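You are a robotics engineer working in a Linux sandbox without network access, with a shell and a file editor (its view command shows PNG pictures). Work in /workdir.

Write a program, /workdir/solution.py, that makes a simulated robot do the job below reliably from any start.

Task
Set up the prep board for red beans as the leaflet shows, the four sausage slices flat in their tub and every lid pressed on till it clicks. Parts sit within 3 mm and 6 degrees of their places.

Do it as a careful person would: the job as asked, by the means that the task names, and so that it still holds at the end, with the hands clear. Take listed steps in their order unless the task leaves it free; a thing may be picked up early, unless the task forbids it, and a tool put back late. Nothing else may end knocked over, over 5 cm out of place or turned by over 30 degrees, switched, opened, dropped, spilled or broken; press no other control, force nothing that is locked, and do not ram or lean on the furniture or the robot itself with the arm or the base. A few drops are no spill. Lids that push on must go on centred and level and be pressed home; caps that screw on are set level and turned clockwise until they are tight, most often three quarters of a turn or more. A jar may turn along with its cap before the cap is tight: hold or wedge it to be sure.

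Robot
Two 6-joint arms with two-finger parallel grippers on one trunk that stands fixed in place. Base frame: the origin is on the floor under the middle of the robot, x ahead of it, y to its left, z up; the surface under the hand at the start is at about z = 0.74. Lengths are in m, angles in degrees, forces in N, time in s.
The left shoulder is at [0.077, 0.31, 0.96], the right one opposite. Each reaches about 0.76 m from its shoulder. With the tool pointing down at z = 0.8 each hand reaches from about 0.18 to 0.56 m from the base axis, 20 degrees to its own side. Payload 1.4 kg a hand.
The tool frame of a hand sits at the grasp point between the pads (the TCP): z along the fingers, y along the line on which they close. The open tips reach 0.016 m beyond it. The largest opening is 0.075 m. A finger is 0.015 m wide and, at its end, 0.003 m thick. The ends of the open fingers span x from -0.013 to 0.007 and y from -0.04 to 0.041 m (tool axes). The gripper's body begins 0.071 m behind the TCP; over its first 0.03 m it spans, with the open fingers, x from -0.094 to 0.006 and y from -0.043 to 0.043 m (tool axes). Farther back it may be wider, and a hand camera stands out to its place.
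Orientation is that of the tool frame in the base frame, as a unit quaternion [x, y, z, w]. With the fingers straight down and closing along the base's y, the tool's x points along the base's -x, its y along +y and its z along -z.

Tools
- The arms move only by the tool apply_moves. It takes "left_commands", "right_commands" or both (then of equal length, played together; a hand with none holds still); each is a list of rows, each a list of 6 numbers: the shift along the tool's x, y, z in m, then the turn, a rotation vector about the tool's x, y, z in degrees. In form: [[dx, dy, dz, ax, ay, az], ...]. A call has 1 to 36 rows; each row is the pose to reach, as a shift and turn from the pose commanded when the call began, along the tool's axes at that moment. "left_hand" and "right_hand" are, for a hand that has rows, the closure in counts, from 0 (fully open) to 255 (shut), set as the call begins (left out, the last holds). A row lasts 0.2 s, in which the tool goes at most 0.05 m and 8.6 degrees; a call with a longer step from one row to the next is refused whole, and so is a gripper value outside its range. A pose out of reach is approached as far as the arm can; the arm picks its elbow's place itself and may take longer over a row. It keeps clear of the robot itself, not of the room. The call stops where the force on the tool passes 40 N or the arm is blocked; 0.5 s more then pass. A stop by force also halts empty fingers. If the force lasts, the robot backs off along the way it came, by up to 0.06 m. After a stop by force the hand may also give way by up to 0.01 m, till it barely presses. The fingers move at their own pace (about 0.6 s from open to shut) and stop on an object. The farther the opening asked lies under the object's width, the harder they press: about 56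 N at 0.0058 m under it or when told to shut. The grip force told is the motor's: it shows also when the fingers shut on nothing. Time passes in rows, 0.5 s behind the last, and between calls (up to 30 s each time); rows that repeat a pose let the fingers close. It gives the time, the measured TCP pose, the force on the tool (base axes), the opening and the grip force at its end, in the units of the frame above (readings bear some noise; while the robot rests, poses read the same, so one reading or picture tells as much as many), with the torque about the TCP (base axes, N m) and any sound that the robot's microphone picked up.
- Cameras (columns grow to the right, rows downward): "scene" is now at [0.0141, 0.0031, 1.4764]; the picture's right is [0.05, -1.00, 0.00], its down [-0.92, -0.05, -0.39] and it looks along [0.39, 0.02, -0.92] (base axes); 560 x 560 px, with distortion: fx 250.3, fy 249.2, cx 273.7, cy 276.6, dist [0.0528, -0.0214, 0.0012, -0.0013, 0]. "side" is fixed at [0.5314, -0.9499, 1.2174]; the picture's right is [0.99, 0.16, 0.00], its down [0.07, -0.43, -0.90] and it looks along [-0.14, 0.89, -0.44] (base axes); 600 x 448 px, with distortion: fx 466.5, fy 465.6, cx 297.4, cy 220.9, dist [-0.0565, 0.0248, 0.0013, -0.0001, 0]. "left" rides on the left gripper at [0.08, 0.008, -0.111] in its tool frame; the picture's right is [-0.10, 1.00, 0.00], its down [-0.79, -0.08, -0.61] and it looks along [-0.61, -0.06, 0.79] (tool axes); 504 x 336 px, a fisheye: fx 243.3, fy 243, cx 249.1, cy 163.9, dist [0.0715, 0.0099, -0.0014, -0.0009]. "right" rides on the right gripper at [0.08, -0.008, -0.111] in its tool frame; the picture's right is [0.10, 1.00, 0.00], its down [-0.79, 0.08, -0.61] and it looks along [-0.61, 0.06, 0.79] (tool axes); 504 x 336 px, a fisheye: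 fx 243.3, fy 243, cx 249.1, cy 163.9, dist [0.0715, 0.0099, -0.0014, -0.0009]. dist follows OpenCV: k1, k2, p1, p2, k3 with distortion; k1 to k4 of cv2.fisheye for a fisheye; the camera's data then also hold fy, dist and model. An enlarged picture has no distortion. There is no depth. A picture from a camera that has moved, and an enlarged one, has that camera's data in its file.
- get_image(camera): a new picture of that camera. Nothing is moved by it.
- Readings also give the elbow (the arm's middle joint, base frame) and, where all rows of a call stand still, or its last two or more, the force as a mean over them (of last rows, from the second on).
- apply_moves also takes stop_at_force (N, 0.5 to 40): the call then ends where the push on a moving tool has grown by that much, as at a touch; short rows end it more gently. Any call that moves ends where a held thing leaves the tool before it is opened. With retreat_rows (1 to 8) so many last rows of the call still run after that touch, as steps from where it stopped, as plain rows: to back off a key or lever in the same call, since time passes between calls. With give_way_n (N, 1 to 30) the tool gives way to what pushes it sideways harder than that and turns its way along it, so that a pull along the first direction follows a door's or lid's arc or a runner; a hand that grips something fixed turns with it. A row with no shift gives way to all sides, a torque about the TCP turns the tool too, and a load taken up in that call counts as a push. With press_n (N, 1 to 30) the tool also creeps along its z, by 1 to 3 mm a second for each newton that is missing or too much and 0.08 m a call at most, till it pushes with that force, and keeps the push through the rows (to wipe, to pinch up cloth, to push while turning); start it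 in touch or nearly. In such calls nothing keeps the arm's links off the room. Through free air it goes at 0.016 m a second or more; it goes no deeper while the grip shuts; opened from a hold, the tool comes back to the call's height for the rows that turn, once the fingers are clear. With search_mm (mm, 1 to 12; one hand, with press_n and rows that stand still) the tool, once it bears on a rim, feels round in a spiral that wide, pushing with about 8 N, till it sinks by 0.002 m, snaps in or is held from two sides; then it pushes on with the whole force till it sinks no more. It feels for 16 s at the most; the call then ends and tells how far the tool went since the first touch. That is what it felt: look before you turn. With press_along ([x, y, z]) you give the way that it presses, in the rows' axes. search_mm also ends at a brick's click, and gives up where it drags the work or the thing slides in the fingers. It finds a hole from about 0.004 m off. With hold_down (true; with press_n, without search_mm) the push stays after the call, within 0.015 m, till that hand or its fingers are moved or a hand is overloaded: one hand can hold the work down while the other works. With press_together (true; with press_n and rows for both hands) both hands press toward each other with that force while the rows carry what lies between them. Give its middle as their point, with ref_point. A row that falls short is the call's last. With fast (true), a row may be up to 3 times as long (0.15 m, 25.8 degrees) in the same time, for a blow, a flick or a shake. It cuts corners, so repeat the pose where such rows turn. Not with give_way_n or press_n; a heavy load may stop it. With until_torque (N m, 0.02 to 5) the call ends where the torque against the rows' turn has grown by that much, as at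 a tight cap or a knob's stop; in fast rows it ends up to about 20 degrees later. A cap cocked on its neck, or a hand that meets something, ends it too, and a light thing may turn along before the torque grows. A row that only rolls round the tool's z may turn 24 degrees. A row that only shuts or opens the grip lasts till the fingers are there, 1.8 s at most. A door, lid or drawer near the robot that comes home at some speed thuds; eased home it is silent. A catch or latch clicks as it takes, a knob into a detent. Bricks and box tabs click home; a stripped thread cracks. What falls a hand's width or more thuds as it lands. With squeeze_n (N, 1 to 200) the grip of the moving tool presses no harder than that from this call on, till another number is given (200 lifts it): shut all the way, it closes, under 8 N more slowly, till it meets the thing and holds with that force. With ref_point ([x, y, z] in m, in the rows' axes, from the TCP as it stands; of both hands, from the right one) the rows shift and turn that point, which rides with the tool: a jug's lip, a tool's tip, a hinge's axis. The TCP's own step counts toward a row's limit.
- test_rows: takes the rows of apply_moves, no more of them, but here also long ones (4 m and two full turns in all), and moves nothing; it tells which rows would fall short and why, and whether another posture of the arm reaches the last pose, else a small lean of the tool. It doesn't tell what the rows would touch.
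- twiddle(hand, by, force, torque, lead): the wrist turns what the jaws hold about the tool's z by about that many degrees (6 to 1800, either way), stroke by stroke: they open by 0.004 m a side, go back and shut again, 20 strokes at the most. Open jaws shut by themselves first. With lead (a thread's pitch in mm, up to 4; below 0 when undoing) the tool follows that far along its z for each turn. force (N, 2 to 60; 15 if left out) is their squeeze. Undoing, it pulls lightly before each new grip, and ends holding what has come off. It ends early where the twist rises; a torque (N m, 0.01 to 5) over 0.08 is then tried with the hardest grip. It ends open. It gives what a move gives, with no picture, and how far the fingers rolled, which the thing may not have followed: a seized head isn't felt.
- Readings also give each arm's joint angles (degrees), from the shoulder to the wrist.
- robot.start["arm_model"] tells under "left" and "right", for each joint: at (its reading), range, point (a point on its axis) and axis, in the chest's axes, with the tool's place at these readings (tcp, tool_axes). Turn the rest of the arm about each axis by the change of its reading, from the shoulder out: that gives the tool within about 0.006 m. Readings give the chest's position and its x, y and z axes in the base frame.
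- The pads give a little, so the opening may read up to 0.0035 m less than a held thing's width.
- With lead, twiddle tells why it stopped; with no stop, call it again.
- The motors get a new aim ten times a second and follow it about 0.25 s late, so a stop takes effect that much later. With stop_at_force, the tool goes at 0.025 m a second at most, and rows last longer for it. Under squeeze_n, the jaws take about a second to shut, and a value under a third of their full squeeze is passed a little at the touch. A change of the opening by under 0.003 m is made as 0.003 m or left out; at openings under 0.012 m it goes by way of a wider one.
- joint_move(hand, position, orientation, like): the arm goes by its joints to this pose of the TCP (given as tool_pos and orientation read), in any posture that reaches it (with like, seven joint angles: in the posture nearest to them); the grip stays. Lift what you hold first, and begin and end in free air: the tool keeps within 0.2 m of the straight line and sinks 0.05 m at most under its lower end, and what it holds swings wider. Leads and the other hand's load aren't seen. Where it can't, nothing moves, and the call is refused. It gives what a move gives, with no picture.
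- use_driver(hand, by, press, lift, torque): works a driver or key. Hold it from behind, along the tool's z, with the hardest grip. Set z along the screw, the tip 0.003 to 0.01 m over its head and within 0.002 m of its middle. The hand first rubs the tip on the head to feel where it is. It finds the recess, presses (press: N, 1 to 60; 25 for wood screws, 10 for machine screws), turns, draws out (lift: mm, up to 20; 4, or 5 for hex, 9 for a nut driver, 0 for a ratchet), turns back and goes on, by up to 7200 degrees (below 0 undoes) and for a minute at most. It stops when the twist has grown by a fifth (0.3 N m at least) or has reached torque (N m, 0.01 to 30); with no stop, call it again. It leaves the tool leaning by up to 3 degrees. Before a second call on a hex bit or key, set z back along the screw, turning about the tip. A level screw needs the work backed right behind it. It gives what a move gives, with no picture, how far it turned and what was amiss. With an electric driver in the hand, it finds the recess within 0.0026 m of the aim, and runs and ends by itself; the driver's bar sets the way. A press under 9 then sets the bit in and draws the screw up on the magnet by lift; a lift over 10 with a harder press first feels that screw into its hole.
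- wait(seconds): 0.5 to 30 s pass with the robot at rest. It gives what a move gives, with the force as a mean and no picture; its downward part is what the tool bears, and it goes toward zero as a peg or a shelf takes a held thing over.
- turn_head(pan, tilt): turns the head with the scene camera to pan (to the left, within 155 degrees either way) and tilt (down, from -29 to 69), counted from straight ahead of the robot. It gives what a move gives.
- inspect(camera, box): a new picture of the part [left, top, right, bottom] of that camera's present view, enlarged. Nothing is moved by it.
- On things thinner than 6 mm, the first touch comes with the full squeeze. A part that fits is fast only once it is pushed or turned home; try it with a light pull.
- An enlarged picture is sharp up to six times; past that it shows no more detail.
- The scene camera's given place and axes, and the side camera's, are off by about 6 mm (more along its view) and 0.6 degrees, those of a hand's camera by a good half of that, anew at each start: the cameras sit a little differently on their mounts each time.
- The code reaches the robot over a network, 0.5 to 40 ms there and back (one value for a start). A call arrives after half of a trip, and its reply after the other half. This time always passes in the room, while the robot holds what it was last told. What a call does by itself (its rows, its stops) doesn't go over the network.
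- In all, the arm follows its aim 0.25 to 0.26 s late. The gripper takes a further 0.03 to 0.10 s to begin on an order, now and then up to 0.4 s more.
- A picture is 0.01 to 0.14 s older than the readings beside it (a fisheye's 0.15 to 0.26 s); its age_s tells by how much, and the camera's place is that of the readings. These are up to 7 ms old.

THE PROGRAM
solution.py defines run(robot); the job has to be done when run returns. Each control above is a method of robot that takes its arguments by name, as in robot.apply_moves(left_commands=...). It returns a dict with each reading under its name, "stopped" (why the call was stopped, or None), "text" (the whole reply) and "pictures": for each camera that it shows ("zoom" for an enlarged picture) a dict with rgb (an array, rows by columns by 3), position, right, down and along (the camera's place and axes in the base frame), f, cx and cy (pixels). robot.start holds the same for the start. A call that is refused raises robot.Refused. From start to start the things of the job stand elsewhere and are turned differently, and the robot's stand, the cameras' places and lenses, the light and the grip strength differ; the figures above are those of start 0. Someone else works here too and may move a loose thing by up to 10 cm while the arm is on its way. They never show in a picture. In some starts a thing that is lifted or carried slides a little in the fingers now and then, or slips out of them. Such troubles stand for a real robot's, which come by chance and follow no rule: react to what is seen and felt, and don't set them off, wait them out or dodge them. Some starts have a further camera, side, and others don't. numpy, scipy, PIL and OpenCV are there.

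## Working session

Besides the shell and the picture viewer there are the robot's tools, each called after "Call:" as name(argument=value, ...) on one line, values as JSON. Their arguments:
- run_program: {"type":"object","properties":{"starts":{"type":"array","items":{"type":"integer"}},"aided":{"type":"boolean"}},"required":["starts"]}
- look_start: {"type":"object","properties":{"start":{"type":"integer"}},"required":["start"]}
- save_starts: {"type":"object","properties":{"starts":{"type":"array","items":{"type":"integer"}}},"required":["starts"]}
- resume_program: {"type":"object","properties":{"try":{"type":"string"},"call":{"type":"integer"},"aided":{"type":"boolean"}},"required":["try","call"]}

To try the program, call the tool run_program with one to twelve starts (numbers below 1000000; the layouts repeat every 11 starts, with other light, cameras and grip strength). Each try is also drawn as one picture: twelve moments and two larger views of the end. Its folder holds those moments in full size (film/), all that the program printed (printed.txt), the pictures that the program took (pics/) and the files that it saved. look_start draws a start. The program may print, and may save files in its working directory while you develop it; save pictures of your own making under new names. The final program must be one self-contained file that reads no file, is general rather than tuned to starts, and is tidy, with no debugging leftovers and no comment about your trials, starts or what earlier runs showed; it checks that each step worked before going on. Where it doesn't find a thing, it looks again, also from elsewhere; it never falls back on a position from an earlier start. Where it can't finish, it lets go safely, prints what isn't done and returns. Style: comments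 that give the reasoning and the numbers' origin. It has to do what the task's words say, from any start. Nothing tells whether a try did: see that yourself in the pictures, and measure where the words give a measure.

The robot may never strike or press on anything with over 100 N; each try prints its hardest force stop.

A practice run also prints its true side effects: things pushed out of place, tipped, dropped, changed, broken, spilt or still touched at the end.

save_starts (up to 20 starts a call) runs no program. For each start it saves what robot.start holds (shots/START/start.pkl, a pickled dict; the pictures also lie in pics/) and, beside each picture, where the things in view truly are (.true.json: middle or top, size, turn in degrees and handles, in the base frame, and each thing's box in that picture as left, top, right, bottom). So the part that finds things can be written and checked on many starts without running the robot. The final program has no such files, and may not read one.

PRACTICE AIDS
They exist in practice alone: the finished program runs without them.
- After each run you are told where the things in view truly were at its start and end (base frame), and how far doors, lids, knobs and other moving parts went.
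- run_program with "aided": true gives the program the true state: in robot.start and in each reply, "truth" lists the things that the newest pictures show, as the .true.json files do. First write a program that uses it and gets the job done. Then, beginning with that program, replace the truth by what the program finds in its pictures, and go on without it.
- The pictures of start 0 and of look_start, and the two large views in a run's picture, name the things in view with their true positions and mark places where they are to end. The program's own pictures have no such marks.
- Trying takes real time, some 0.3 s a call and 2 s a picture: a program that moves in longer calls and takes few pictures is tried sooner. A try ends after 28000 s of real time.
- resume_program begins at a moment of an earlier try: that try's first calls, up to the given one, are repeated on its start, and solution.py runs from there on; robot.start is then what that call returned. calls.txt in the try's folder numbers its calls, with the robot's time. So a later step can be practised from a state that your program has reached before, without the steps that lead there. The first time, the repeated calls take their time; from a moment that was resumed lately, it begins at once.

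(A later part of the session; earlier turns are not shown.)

```bash
cd /workdir; cat src/s5_*.py
```

```text
# ---------------------------------------------------------------------------
# Planning
# ---------------------------------------------------------------------------

def bearing(side, point):
    """The direction and the distance of a point from the arm's upright axis."""
    offset = point - arm_base(side)
    return math.atan2(offset[1], offset[0]), math.hypot(offset[0], offset[1])


def sweep(side, start, end, step=0.035):
    """Poses on the way from start to end, swinging round the arm's axis. The hand
    turns about the vertical only, save for the change of its tilt, so what it holds stays upright."""
    ends = []
    for pose in (start, end):
        azimuth, distance = bearing(side, pose.p)
        heading = math.atan2(-pose.R[0, 1], pose.R[1, 1])
        ends.append((np.array([azimuth, distance, pose.p[2], wrap(heading - azimuth)]),
                     Pose(R=rot_z(-heading) @ pose.R)))
    (a, tilt_a), (b, tilt_b) = ends
    change = b - a
    length = math.hypot(change[0] * max(a[1], b[1]), norm(change[1:3]))
    turn = math.hypot(change[0] + change[3], norm(tilt_a.step_to(tilt_b)))
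    count = max(1, math.ceil(length / step), math.ceil(turn / (6.5 * DEG)))
    poses = []
    for share in np.arange(1, count + 1) / count:
        azimuth, distance, z, heading = a + share * change
        point = arm_base(side) * (1, 1, 0) + rot_z(azimuth) @ (distance, 0, z)
        poses.append(Pose(point, rot_z(azimuth + heading) @ tilt_a.toward(tilt_b, share).R))
    return poses


def joint_sweep(side, start, end):
    """Poses on the way from start to end with all joints turning evenly, which never leaves their ranges."""
    a, b = solve_arm(side, start), solve_arm(side, end)
    count = max(1, math.ceil(np.abs(b - a).max() / (4 * DEG)))
    return [arm_frames(side, a + (b - a) * (i + 1) / count)[-1] for i in range(count)]


def parked(side):
    """Hand raised to about the head's height, where it hides nothing of the table."""
    return Pose((0.42, 0.3 * SIDES[side], 1.31), tool_axes(0, 80 * DEG))


def finger_points():
    """Points on the edges of a finger whose inner face lies at y = 0."""
    front = [(0.007, z) for z in (0.016, 0.01, 0.003, -0.004, -0.011, -0.018, -0.025, -0.034, -0.045, -0.057, -0.07)]
    back = [(0.001, 0.016), (-0.0045, 0.016), (-0.01, 0.01), (-0.015, 0.004), (-0.023, -0.003), (-0.032, -0.01),
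            (-0.041, -0.017), (-0.05, -0.024), (-0.065, -0.029), (-0.08, -0.034), (-0.097, -0.04)]
    middle = [(-0.005, 0.0), (-0.01, -0.012), (-0.015, -0.028), (-0.03, -0.04), (-0.055, -0.05)]
    x, z = np.array(front + back + middle).T
    thickness = np.interp(-z, (-0.016, 0.0105, 0.024, 0.043), (0.0027, 0.0072, 0.013, 0.021))
    return np.r_[np.c_[x, 0 * x, z], np.c_[x, thickness, z]]


def body_balls(side):
    """Balls (x, y, z, radius) in the tool frame that cover the gripper's body, the
    wrist's motor, and the camera with its stalk. The camera's size was felt on the table."""
    mount = camera_mount(side)
    balls = [(x, y, -0.086, 0.018) for x in np.linspace(-0.082, -0.008, 4) for y in np.linspace(-0.042, 0.042, 4)]
    balls += [(-0.044, 0, -0.125, 0.045), (-0.11, 0, -0.17, 0.045)]
    balls += [(*mount.world([x, y, z]), 0.0) for x in (-0.014, 0, 0.014) for y in (-0.01, 0.01) for z in (0, -0.012, -0.024)]
    balls += [(*point, 0.006) for point in line(mount.world([0, 0.003, -0.024]), (-0.02, 0, -0.17), 6, 0.1)]
    return np.array(balls)


FINGER_POINTS = finger_points()
BODY_BALLS = {side: body_balls(side) for side in SIDES}
LINK_RADIUS = 0.045


def box_distance(points, low, high):
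    beyond = np.maximum(low - points, points - high)
    return norm(np.maximum(beyond, 0)) + np.minimum(beyond.max(-1), 0)


class Room:
    """The obstacles as they stand at one moment, without some of the parts."""

    def __init__(self, scene, without=()):
        self.scene = scene
        self.parts = [part for part in scene.parts if part not in without and part is not scene.plate]
        self.middles = np.array([part.middle for part in self.parts]).reshape(-1, 3)
        self.axes = np.array([part.pose.R[:, 2] for part in self.parts]).reshape(-1, 3)
        self.sizes = np.array([(part.radius, part.height / 2) for part in self.parts]).reshape(-1, 2)

    def to_parts(self, points):
        offsets = points[:, None] - self.middles
        along = np.einsum('npk,pk->np', offsets, self.axes)
        out = np.sqrt(np.maximum(np.einsum('npk,npk->np', offsets, offsets) - along ** 2, 0)) - self.sizes[:, 0]
        up = np.abs(along) - self.sizes[:, 1]
        return np.where((out > 0) & (up > 0), np.hypot(out, up), np.maximum(out, up))

    def to_things(self, points):
        """Each point's distance from the nearest obstacle, the table and the plate aside."""
        scene = self.scene
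        gaps = [self.to_parts(points).min(1, initial=1.0),
                box_distance(scene.board.pose.local(points), np.r_[-Board.HALF, -0.1], np.r_[Board.HALF, 0]),
                # The wall and the leaflet are known from the head only, so they get a wider berth.
                scene.wall - 0.012 - points[:, 1],
                # The platform that the arms stand on.
                box_distance(points, np.array([-1, -0.46, 0]), np.array([0.175, 0.46, 0.895]))]
        if scene.leaflet:
            gaps.append(box_distance(scene.leaflet.sheet.local(points), np.array([0, -Leaflet.HALF_WIDTH, -0.05]),
                                     np.array([0.1, Leaflet.HALF_WIDTH, Leaflet.LENGTH])) - 0.005)
        return np.min(gaps, 0)

    def table_room(self, spots):
        """How much bare table there is round each of these spots on it."""
        gap, plate = self.to_things(spots + 0.007 * UP), self.scene.plate
        return gap if plate.pose is None else np.minimum(gap, norm(spots - plate.pose.p) - plate.radius)

    def above_ground(self, points):
        """Each point's height over the table, or over the plate, which is a shallow dish."""
        height, plate = points[:, 2] - TABLE_Z, self.scene.plate
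        if plate.pose is None:
            return height
        out = norm((points - plate.pose.p)[:, :2]) - plate.radius
        return height - np.interp(out, (-0.022, -0.002, 0.003, 0.006), (PLATE_FLOOR, plate.height, plate.height, 0))

    def clearance(self, side, tool, q, opening, load=None):
        """The least room round the arm at this pose, the fingers' over the ground aside."""
        half = FINGER_POINTS + (0, opening / 2, 0)
        fingers = tool.world(np.r_[half, half * (1, -1, 1)] if load is None else np.r_[half, half * (1, -1, 1), load])
        frames = arm_frames(side, q)
        links = np.r_[line(frames[2].p, frames[3].p, 5, 0), [frames[4].p]]
        balls = np.r_[tool.world(BODY_BALLS[side][:, :3]), links]
        radii = np.r_[BODY_BALLS[side][:, 3], [LINK_RADIUS] * len(links)]
        gaps = self.to_things(np.r_[fingers, balls])
        if self.above_ground(fingers).min() < 0:
            return -1.0
        # Only the fingers are seen beside what they might touch, so all else needs 2 mm more.
        return min(gaps[:len(fingers)].min(), (gaps[len(fingers):] - radii).min() - 0.002,
                   (self.above_ground(balls) - radii).min() + 0.001)


# How far under a part's top the fingertips take it. A slice's lower half stays
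# free to go into its tub, which is too narrow for the fingers.
GRASP_DEPTH = {'tub': 0.02, 'jar': 0.02, 'lid': 0.01, 'slice': 0.0075}
TILTS = np.array([0, 10, -12, 18, 24, 29, 34, 38, 42, 46, 49, 52, 55, 58, 61, 64, 67]) * DEG
HEADINGS = np.arange(-120, 121, 10) * DEG
# Whatever travels keeps over this height, which clears a lidded tub on the board by 2 cm.
CRUISE_Z = TABLE_Z + 0.092


class Hold:
    """A way to hold an upright part: the hand's tilt, and how far the tips pass the part's axis."""

    def __init__(self, part, tilt, bite, depth=None):
        self.part, self.tilt, self.bite = part, tilt, bite
        self.depth = GRASP_DEPTH[part.kind] if depth is None else depth
        # Falling short of the axis is a last resort, for things at the very end of the reach.
        self.cost = (tilt / (45 * DEG)) ** 2 + 150 * max(0.0, 0.003 * math.sin(tilt) - bite)

    def tool(self, foot, heading):
        """The tool's pose when the middle of the part's underside is at foot."""
        axes = tool_axes(heading, self.tilt)
        # The lowest point of the fingertips: their middle when upright, else a corner.
        tip = (0.0014 + 0.0056 * np.clip(self.tilt / (20 * DEG), -1, 1), 0, TIP)
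        at = foot + rot_z(heading) @ (self.bite, 0, self.part.height - self.depth)
        return Pose(at - axes @ tip, axes)


def holds(part):
    found = []
    for tilt in TILTS:
        bites = [0.003 * math.sin(tilt)] + ([-0.002, -0.005] if tilt > 40 * DEG else [])
        found += [Hold(part, tilt, bite) for bite in bites]
    return found


def approach_opening(part):
    return min(FULL_OPENING, 2 * part.radius + 0.018)


def stance_cost(hand, tool, foot, room, opening):
    """What speaks against working on a part at foot from this tool pose; infinite if it can't be done."""
    q = hand.calibration.reaching(tool)
    if q is None or hand.calibration.reaching(tool.shifted(UP * 0.09)) is None:
        return math.inf
    gap = room.clearance(hand.side, tool, q, opening)
    if gap < 0.002:
        return math.inf
    # The fine corrections need some range left in each joint, above all in the elbow.
    spare = np.minimum(q - JOINT_LOW, JOINT_HIGH - q) / (np.array([8, 8, 28, 8, 12, 12]) * DEG)
    cramped = np.maximum(1 - spare, 0) ** 2 @ (0.8, 0.8, 2.0, 0.8, 0.8, 0.8)
    eye = tool.world(camera_mount(hand.side).p)
    blind = room.to_parts(line(eye, foot, 12, 0.1)).min(initial=1.0) < 0.003
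    return 0.004 / gap + cramped + 0.08 * (q[4] ** 2 + q[5] ** 2) + 0.6 * blind


def best_stance(hand, hold, foot, room, opening):
    """The cost and the heading of the best stance with this hold of a part at foot."""
    azimuth, distance = bearing(hand.side, foot)
    # No heading reaches farther than this.
    if distance > 0.56 + 0.22 * abs(math.sin(hold.tilt)):
        return math.inf, 0.0
    return min((stance_cost(hand, hold.tool(foot, azimuth + turn), foot, room, opening), azimuth + turn)
               for turn in HEADINGS)


def release_opening(part):
    return 2 * part.radius + 0.009


class Stance:
    """A hand with a hold and a heading for a part at some place, and what that costs."""

    def __init__(self, hand, hold, foot, room, opening):
        self.hand, self.hold, self.foot = hand, hold, foot
        cost, self.heading = best_stance(hand, hold, foot, room, opening)
        self.cost = cost + hold.cost

    def tool(self, foot):
        return self.hold.tool(foot, self.heading)


def by_cost(stances):
    return sorted((stance for stance in stances if stance.cost < math.inf), key=lambda stance: stance.cost)


def stances(hands, part, foot, room, opening):
    return by_cost(Stance(hand, hold, foot, room, opening) for hand in hands for hold in holds(part))


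def free_spots(room, part):
    """Places on the table with a finger's room all round the part."""
    spots = table_grid(0.02, TABLE_Z, (0.26, 0.62), (-0.5, 0.5)).reshape(-1, 3)
    return spots[room.table_room(spots) > part.radius + 0.022]


def plan_stopover(picks, onward, room, part, away_from=None):
    """Where to set the part down so that one of the onward stances can take it from there.

    Returns the cost of the whole way and the stances for picking and setting down."""
    def strain(options, spots):
        # How far a hand reaches with ease grows with its tilt.
        return np.min([np.abs(norm((spots - arm_base(s.hand.side))[:, :2]) - 0.42 - 0.22 * math.sin(s.hold.tilt))
                       + 0.03 * (s.cost - options[0].cost) for s in options], 0)

    best = (math.inf, None, None)
    spots = free_spots(room, part)
    if away_from is not None:
        spots = spots[norm(spots - away_from) > 0.13]
    order = np.argsort(np.maximum(strain(picks, spots), strain(onward, spots)))
    tried = []
    for spot in spots[order]:
        if len(tried) >= (12 if best[1] else 60):
            break
        if any(norm(spot - other) < 0.03 for other in tried):
            continue
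        tried.append(spot)
        rest = min(s.cost + Stance(s.hand, s.hold, spot, room, approach_opening(part)).cost for s in onward)
        for pick in picks if rest < best[0] else ():
            put = Stance(pick.hand, pick.hold, spot, room, approach_opening(part))
            if pick.cost + put.cost + rest < best[0]:
                best = (pick.cost + put.cost + rest, pick, put)
    return best


def shortlist(options):
    """For each hand its best stance and two with ever more tilt, which reach farther."""
    chosen = []
    for option in options:
        same = [other.hold.tilt for other in chosen if other.hand is option.hand]
        if len(same) < 3 and all(option.hold.tilt > tilt + 9 * DEG for tilt in same):
            chosen.append(option)
    return chosen


def plan_move(hands, scene, part, goal, host=None):
    """The next move of a part toward goal, which may be on or in the part host.

    Returns the stances for picking it and for setting it down, at the goal or at
    a stopover, or None if there is no way."""
    room = Room(scene, [part])
    picks = stances(hands, part, part.pose.p, room, approach_opening(part))
    puts = stances(hands, part, goal, Room(scene, [part, host]), release_opening(part))
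    if not picks or not puts:
        return None
    # A steep hand sees and presses better, so the last stance counts double.
    for put in puts:
        put.cost *= 2
    ways = [(pick.cost + put.cost, pick, put) for pick in picks for put in puts
            if pick.hand is put.hand and (pick.hold.tilt, pick.hold.bite) == (put.hold.tilt, put.hold.bite)]
    # Every further grasp is a risk of its own.
    detour = 1.0
    if not ways or min(way[0] for way in ways) > picks[0].cost + puts[0].cost + 2 * detour:
        cost, pick, put = plan_stopover(shortlist(picks), shortlist(puts), room, part)
        ways.append((cost + detour, pick, put))
    cost, pick, put = min(ways, key=lambda way: way[0])
    if cost < math.inf:
        return pick, put
    return plan_fetch(picks, room, part) if picks[0].hold.tilt > 20 * DEG else None


def plan_fetch(picks, room, part, away_from=None):
    """A move that brings the part to where a steep hand can take it."""
    steep = copy.copy(picks[0])
    steep.hold = Hold(part, 10 * DEG, 0.0)
    _, pick, put = plan_stopover(shortlist(picks), [steep], room, part, away_from)
    return pick and (pick, put)


def plan_clearing(hands, scene, part):
    """A loose neighbour that keeps the hands from the part, and the move that sets it aside."""
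    for other in sorted(scene.loose, key=lambda other: norm(other.pose.p - part.pose.p))[1:4]:
        if stances(hands, part, part.pose.p, Room(scene, [part, other]), approach_opening(part)):
            room = Room(scene, [other])
            picks = stances(hands, other, other.pose.p, room, approach_opening(other))
            move = picks and plan_fetch(picks, room, other, part.pose.p)
            if move:
                return other, move
    return None


class Drag:
    """Drawing a flat part nearer with the shut fingertips on its top. The hand lies on its
    side for this: with its camera off the table it can tilt more, and so reaches farther."""

    def __init__(self, hand, axes, pull):
        self.hand, self.axes, self.pull = hand, axes, pull

    def tool(self, foot, height):
        # A little short of the middle, so that the part trails straight.
        return Pose(foot + UP * height + unit(self.pull) * 0.005 - self.axes @ (0, 0, TIP), self.axes)


def plan_drag(hands, scene, part, beyond):
    """The best way to draw a flat part toward the nearer arm if it is beyond this distance, or None."""
    hand = min(hands, key=lambda h: bearing(h.side, part.pose.p)[1])
    azimuth, distance = bearing(hand.side, part.pose.p)
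    room, best = Room(scene, [part]), (math.inf, None)
    if part.kind not in ('lid', 'slice') or distance < beyond:
        return None
    for veer in np.arange(-45, 46, 15) * DEG:
        # 0.65 m is within easy reach.
        lengths = np.arange(0.005, max(distance - 0.65, 0.03) / math.cos(veer), 0.005)
        way = part.pose.p - lengths[:, None] * rot_z(azimuth + veer)[:, 0]
        free = np.cumprod(room.table_room(way) > part.radius + 0.008).sum()
        if free < 3:
            continue
        for tilt, roll, turn in itertools.product((60, 55, 50), (90, -90), (0, 15, -15)):
            drag = Drag(hand, tool_axes(azimuth + turn * DEG, tilt * DEG) @ rot_z(roll * DEG), way[free - 1] - part.pose.p)
            cost = max(stance_cost(hand, drag.tool(foot, part.height), foot, room, 0.0)
                       for foot in line(part.pose.p, way[free - 1], 4, 0))
            cost += abs(veer) + 30 * max(0.0, bearing(hand.side, way[free - 1])[1] - 0.66)
            best = min(best, (cost, drag), key=lambda pair: pair[0])
    return best[1]


def cruising(side, tool, load):
    """The pose, raised till the hand and its load pass over everything on the table."""
    balls = BODY_BALLS[side]
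    points = np.r_[FINGER_POINTS + (0, 0.04, 0), FINGER_POINTS * (1, -1, 1) - (0, 0.04, 0), load]
    lowest = min(tool.world(points)[:, 2].min(), (tool.world(balls[:, :3])[:, 2] - balls[:, 3]).min())
    return tool.shifted(UP * max(0.0, CRUISE_Z - lowest))


def plan_route(hand, goal, room):
    """Poses from where the hand is to above goal: up, then across, if need be drawn in on the way."""
    side, load = hand.side, hand.load
    start, end = cruising(side, hand.pose, load), cruising(side, goal, load)
    direct = sweep(side, start, end)
    middle = direct[len(direct) // 2]
    azimuth, distance = bearing(side, middle.p)
    heading = math.atan2(-middle.R[0, 1], middle.R[1, 1])
    vias = [[]] + [[Pose(middle.p + rot_z(azimuth) @ (radius - distance, 0, rise), rot_z(turn) @ middle.R)]
                   for rise in (0, 0.05) for radius in (distance - 0.04, distance - 0.1, 0.42, 0.5)
                   for turn in (0, wrap(azimuth - heading))]
    # An empty hand may tilt as it likes.
    for via, way in itertools.product(vias, (sweep,) if hand.held else (sweep, joint_sweep)):
        stops = [start] + via + [end]
        poses = [cruising(side, pose, load) for a, b in zip(stops, stops[1:]) for pose in way(side, a, b)]
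        joints = [hand.calibration.reaching(pose, 1.0) for pose in poses]
        if all(q is not None for q in joints):
            gaps = [room.clearance(side, pose, q, FULL_OPENING, load) for pose, q in zip(poses, joints)]
            if min(gaps) >= min(0.008, gaps[0], gaps[-1]):
                return [start] + poses
    return None
```

```bash
cd /workdir; cat src/s6_*.py
```

```text
# ---------------------------------------------------------------------------
# Driving an arm
# ---------------------------------------------------------------------------

# Steps per row of 0.2 s; apply_moves allows 0.05 m and 8.6 degrees.
BRISK, GENTLE, CREEP = 0.035, 0.01, 0.003
ROW_TURN = 7 * DEG
MOST_ROWS = 36


class Trouble(Exception):
    """A step has not gone as planned."""


class Hand:
    """One arm with its gripper and camera. All poses given to it are true ones."""

    def __init__(self, robot, side):
        self.robot, self.side = robot, side
        self.calibration = Calibration(side)
        self.mount, self.mount_doubt = camera_mount(side), spread(0.003, 0.35 * DEG)
        self.held, self.in_hand, self.suspected = None, None, None
        self.clicks = 0
        self.read(robot.start)
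        self.command = self.reading

    def read(self, reply):
        side = self.side
        self.reply = reply
        self.reading = Pose(reply[f'{side}_tool_pos'], Rotation.from_quat(reply[f'{side}_orientation']).as_matrix())
        self.opening = reply[f'{side}_width']
        self.force = np.array(reply.get(f'{side}_mean force', reply[f'{side}_contact_force']))
        self.clicks += any(word in str(reply.get('heard')) for word in ('snap', 'click'))

    @property
    def pose(self):
        return self.calibration.true_pose(self.reading)

    @property
    def load(self):
        """Points on what the hand holds, in the tool frame."""
        if not self.held:
            return np.zeros((0, 3))
        return Part(self.held.kind, self.held.colour, self.in_hand).hull()

    @property
    def business_end(self):
        """The held part's foot, or else the fingertips, in the tool frame."""
        return self.in_hand.p if self.held else np.array([0, 0, TIP])

    def command_for(self, pose):
        return arm_frames(self.side, self.calibration.joints_for(pose)[0])[-1]

    def send(self, commands, opening=None, pace=BRISK, rest=2, **options):
        """Goes through commanded poses in straight lines, at most pace a row, and stays for rest rows.

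        With stop_at_force it returns whether it touched something; any other stop is trouble."""
        poses = [self.command]
        for end in commands:
            start = poses[-1]
            step = start.step_to(end)
            count = math.ceil(max(norm(step[:3]) / pace, norm(step[3:]) / ROW_TURN, 1e-9))
            poses += [start.toward(end, (i + 1) / count) for i in range(count)]
        poses = poses[1:] + poses[-1:] * rest
        if opening is not None:
            options[f'{self.side}_hand'] = int(round(255 * (1 - opening / FULL_OPENING)))
        for first in range(0, len(poses), MOST_ROWS):
            batch = poses[first:first + MOST_ROWS]
            steps = [self.command.inverse() @ pose for pose in batch]
            rows = [[*step.p, *np.degrees(rotvec(step.R))] for step in steps]
            self.read(self.robot.apply_moves(**{f'{self.side}_commands': rows}, **options))
            reason = self.reply['stopped']
            if reason:
                # The reply tells where a stop has left the robot's command.
                way = [a.toward(b, share) for a, b in zip([self.command] + batch, batch)
                       for share in np.linspace(0, 1, 21)]
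                self.command = self.reading if 'the measured one' in reason else min(
                    way, key=lambda pose: norm(pose.step_to(self.reading) * (1, 1, 1, 0.1, 0.1, 0.1)))
                if 'as much as was asked' in reason:
                    return True
                raise Trouble(f'the {self.side} hand {reason.split(";")[0]}')
            self.command = batch[-1]
        return False

    def follow(self, poses, pace=BRISK, **options):
        return self.send([self.command_for(pose) for pose in poses], pace=pace, **options)

    def settle(self, pose, tolerance, pace=GENTLE, **options):
        """Goes to a pose close by, or till it meets something; returns how far above the pose it ends.

        Friction and weight hold the arm a little off its command. Rows count from that
        command, so shifting it on record leads all later ones on. An ever smaller part
        of the miss will do; with all of it, the sticking joints would hunt."""
        miss = pose.world(self.business_end) - self.pose.world(self.business_end)
        for share in (0.6, 0.5, 0.3, 0.3, 0):
            touched = self.follow([pose], pace, **options)
            before, miss = miss, pose.world(self.business_end) - self.pose.world(self.business_end)
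            if touched:
                # Friction alone can feel like a touch, but then the hand gets farther next time.
                if norm(miss) < 0.0045 or norm(miss - before) < 0.002:
                    break
            elif norm(miss * (1, 1, 0.5)) < tolerance:
                break
            else:
                self.command = self.command.shifted(-share * np.clip(miss, -0.005, 0.005))
        return -miss[2]

    def lower(self, pose, force):
        """Lowers the held part till it stands; returns how far above pose that is."""
        return self.settle(pose.shifted(-0.0015 * UP), math.inf, CREEP, stop_at_force=force) - 0.0015

    def press(self, touch, most):
        """Pushes straight down ever harder from the pose touch, till a click is heard or the force is most.

        The joints yield, the wrist's above all, so that a deeper aim alone would also push
        sideways. Each joint is aimed off by just what it will yield to the wanted force."""
        q = self.calibration.joints_for(touch)[0]
        frames = arm_frames(self.side, q)
        tip = frames[-1].world(self.business_end)
        levers = np.array([np.cross(frame.R[:, axis], tip - frame.p) for frame, axis in zip(frames, JOINT_AXES)])
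        free, clicks = self.force, self.clicks
        aimed, felt, way = np.zeros(3), np.zeros(3), [frames[-1]]
        for _ in range(14):
            aimed += np.r_[np.clip(-0.5 * felt[:2], -2, 2), min(5.0, most + 1 - felt[2])]
            way.append(arm_frames(self.side, q - levers @ aimed / JOINT_STIFFNESS)[-1])
            self.send(way[-1:], pace=0.005, rest=3)
            felt = self.force - free
            slid = norm(self.pose.world(self.business_end) - touch.world(self.business_end)) > 0.018
            if slid or self.clicks > clicks or max(felt[2], self.force[2] - 3) > most:
                break
        self.send(way[::-1])

    def carrying(self, axes, foot):
        """The tool pose, with about these axes, at which the held part stands upright at foot."""
        level = swing(axes @ self.in_hand.R[:, 2], UP) @ axes
        return Pose(foot - level @ self.in_hand.p, level)

    def grip(self, opening, rows=4, **options):
        """Moves the fingers and waits till they stand still, since they may begin late."""
        self.send([], opening, rest=rows, **options)
        for _ in range(4):
            before = self.opening
            if abs(before - opening) < 0.003:
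                return
            self.send([])
            if abs(self.opening - before) < 0.0008:
                return

    def has_lost_hold(self):
        return self.opening < 2 * self.held.radius - 0.008

    def picture(self, point=None, half=140):
        """The whole picture, or an enlarged one of half pixels round a point."""
        if point is None:
            reply = self.robot.get_image(camera=self.side)
            picture = reply['pictures'][self.side]
        else:
            lens = View(self.robot.start['pictures'][self.side], self.pose @ self.mount)
            middle = np.clip(lens.project(point), half, lens.size - half)
            box = [int(v) for v in np.r_[middle - half, middle + half]]
            picture = self.robot.inspect(camera=self.side, box=box)['pictures']['zoom']
        return View(picture)

    def see_fingers(self, view):
        """Refines the camera's place on the hand from the open fingers in a view."""
        view.pose = self.mount
        reach = 0.004 + 20 * math.sqrt(self.mount_doubt[0, 0])
        fit = Fit(view, {Fingers(self.opening): FIXED}, [], self.mount_doubt, reach)
        if fit.overall > 0.6:
            self.mount, self.mount_doubt = view.pose, fit.doubt[view] + spread(0.0002, 0)
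        return fit.overall > 0.6

    def place_view(self, view, scene, point, boldness):
        """Fits the view's camera and the things in it to each other, and learns from that.

        Returns the fit, or None if the things aren't there as expected, or would put
        the camera over boldness standard deviations from where it should be."""
        view.pose, doubt = self.calibration.expect(self.reading, self.mount)
        tool = view.pose @ self.mount.inverse()
        hide_gripper(view, tool, self.opening, 0.012 + 4 * math.sqrt(self.mount_doubt[0, 0]))
        if self.held:
            self.held.pose = tool @ self.in_hand
            view.hide(self.held.hull(0.002), 0)
        others = [thing for thing in scene.things if thing is not self.held]
        things = [thing for thing in others if thing.kind != 'leaflet']
        before = [thing.pose for thing in things]
        blur = math.sqrt(np.trace(doubt[3:, 3:]) + (np.trace(doubt[:3, :3]) + 0.003 ** 2) / norm(point - view.pose.p) ** 2)
        fit = Fit(view, {thing: thing.doubt for thing in things}, others, doubt, min(2 * blur, 12 * DEG))
        shift = self.calibration.expected.step_to(view.pose)
        plausible = shift @ np.linalg.solve(doubt, shift) < boldness ** 2
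        good = fit.overall > 0.45 and fit.points_on_edge >= 25 and plausible
        for thing, pose in zip(things, before):
            if not good or fit.support[thing] < 0.4 or fit.seen[thing] < 0.25:
                thing.pose = pose
        if not good:
            return None
        self.calibration.learn(self.reading, self.mount, view.pose, fit.doubt[view])
        return fit

    def see_held(self, view, scene, fresh):
        """Finds how the held part sits in the fingers; returns how much of its outline agrees.

        Unless the grasp is fresh, that is known closely, or else the part has slid. Edges
        behind it can feign a slide, so one is only suspected till a second view shows the same."""
        part, tool = self.held, view.pose @ self.mount.inverse()
        view.usable[:] = 1
        hide_gripper(view, tool, self.opening, 0.012)
        axes = np.kron(np.eye(2), tool.R)

        def attempt(slide, turn, reach):
            # The flat pads keep it centred and square; it can slide, and turn about their line.
            part.pose = tool @ self.in_hand
            doubt = spread((slide, min(slide, 0.001), slide), (0.4 * DEG, turn, 0.4 * DEG))
            fit = Fit(view, {part: axes @ doubt @ axes.T}, scene.things, FIXED, reach)
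            return fit.support[part], tool.inverse() @ part.pose

        support, in_hand = attempt(0.0012, 0.8 * DEG, 1.2 * DEG) if fresh else attempt(0.0003, 0.4 * DEG, 0)
        earlier, self.suspected = self.suspected, None
        if support < 0.7:
            slid = max(attempt(0.004, 5 * DEG, 2 * DEG), attempt(0.008, 12 * DEG, 5 * DEG), key=lambda pair: pair[0])
            if slid[0] > max(0.55, support + 0.15):
                if earlier and (np.abs(earlier.step_to(slid[1])) < np.repeat((0.002, 3 * DEG), 3)).all():
                    support, in_hand = slid
                else:
                    self.suspected = slid[1]
        if support > 0.35 and not self.suspected:
            self.in_hand = in_hand
        part.pose = tool @ self.in_hand
        return support
```

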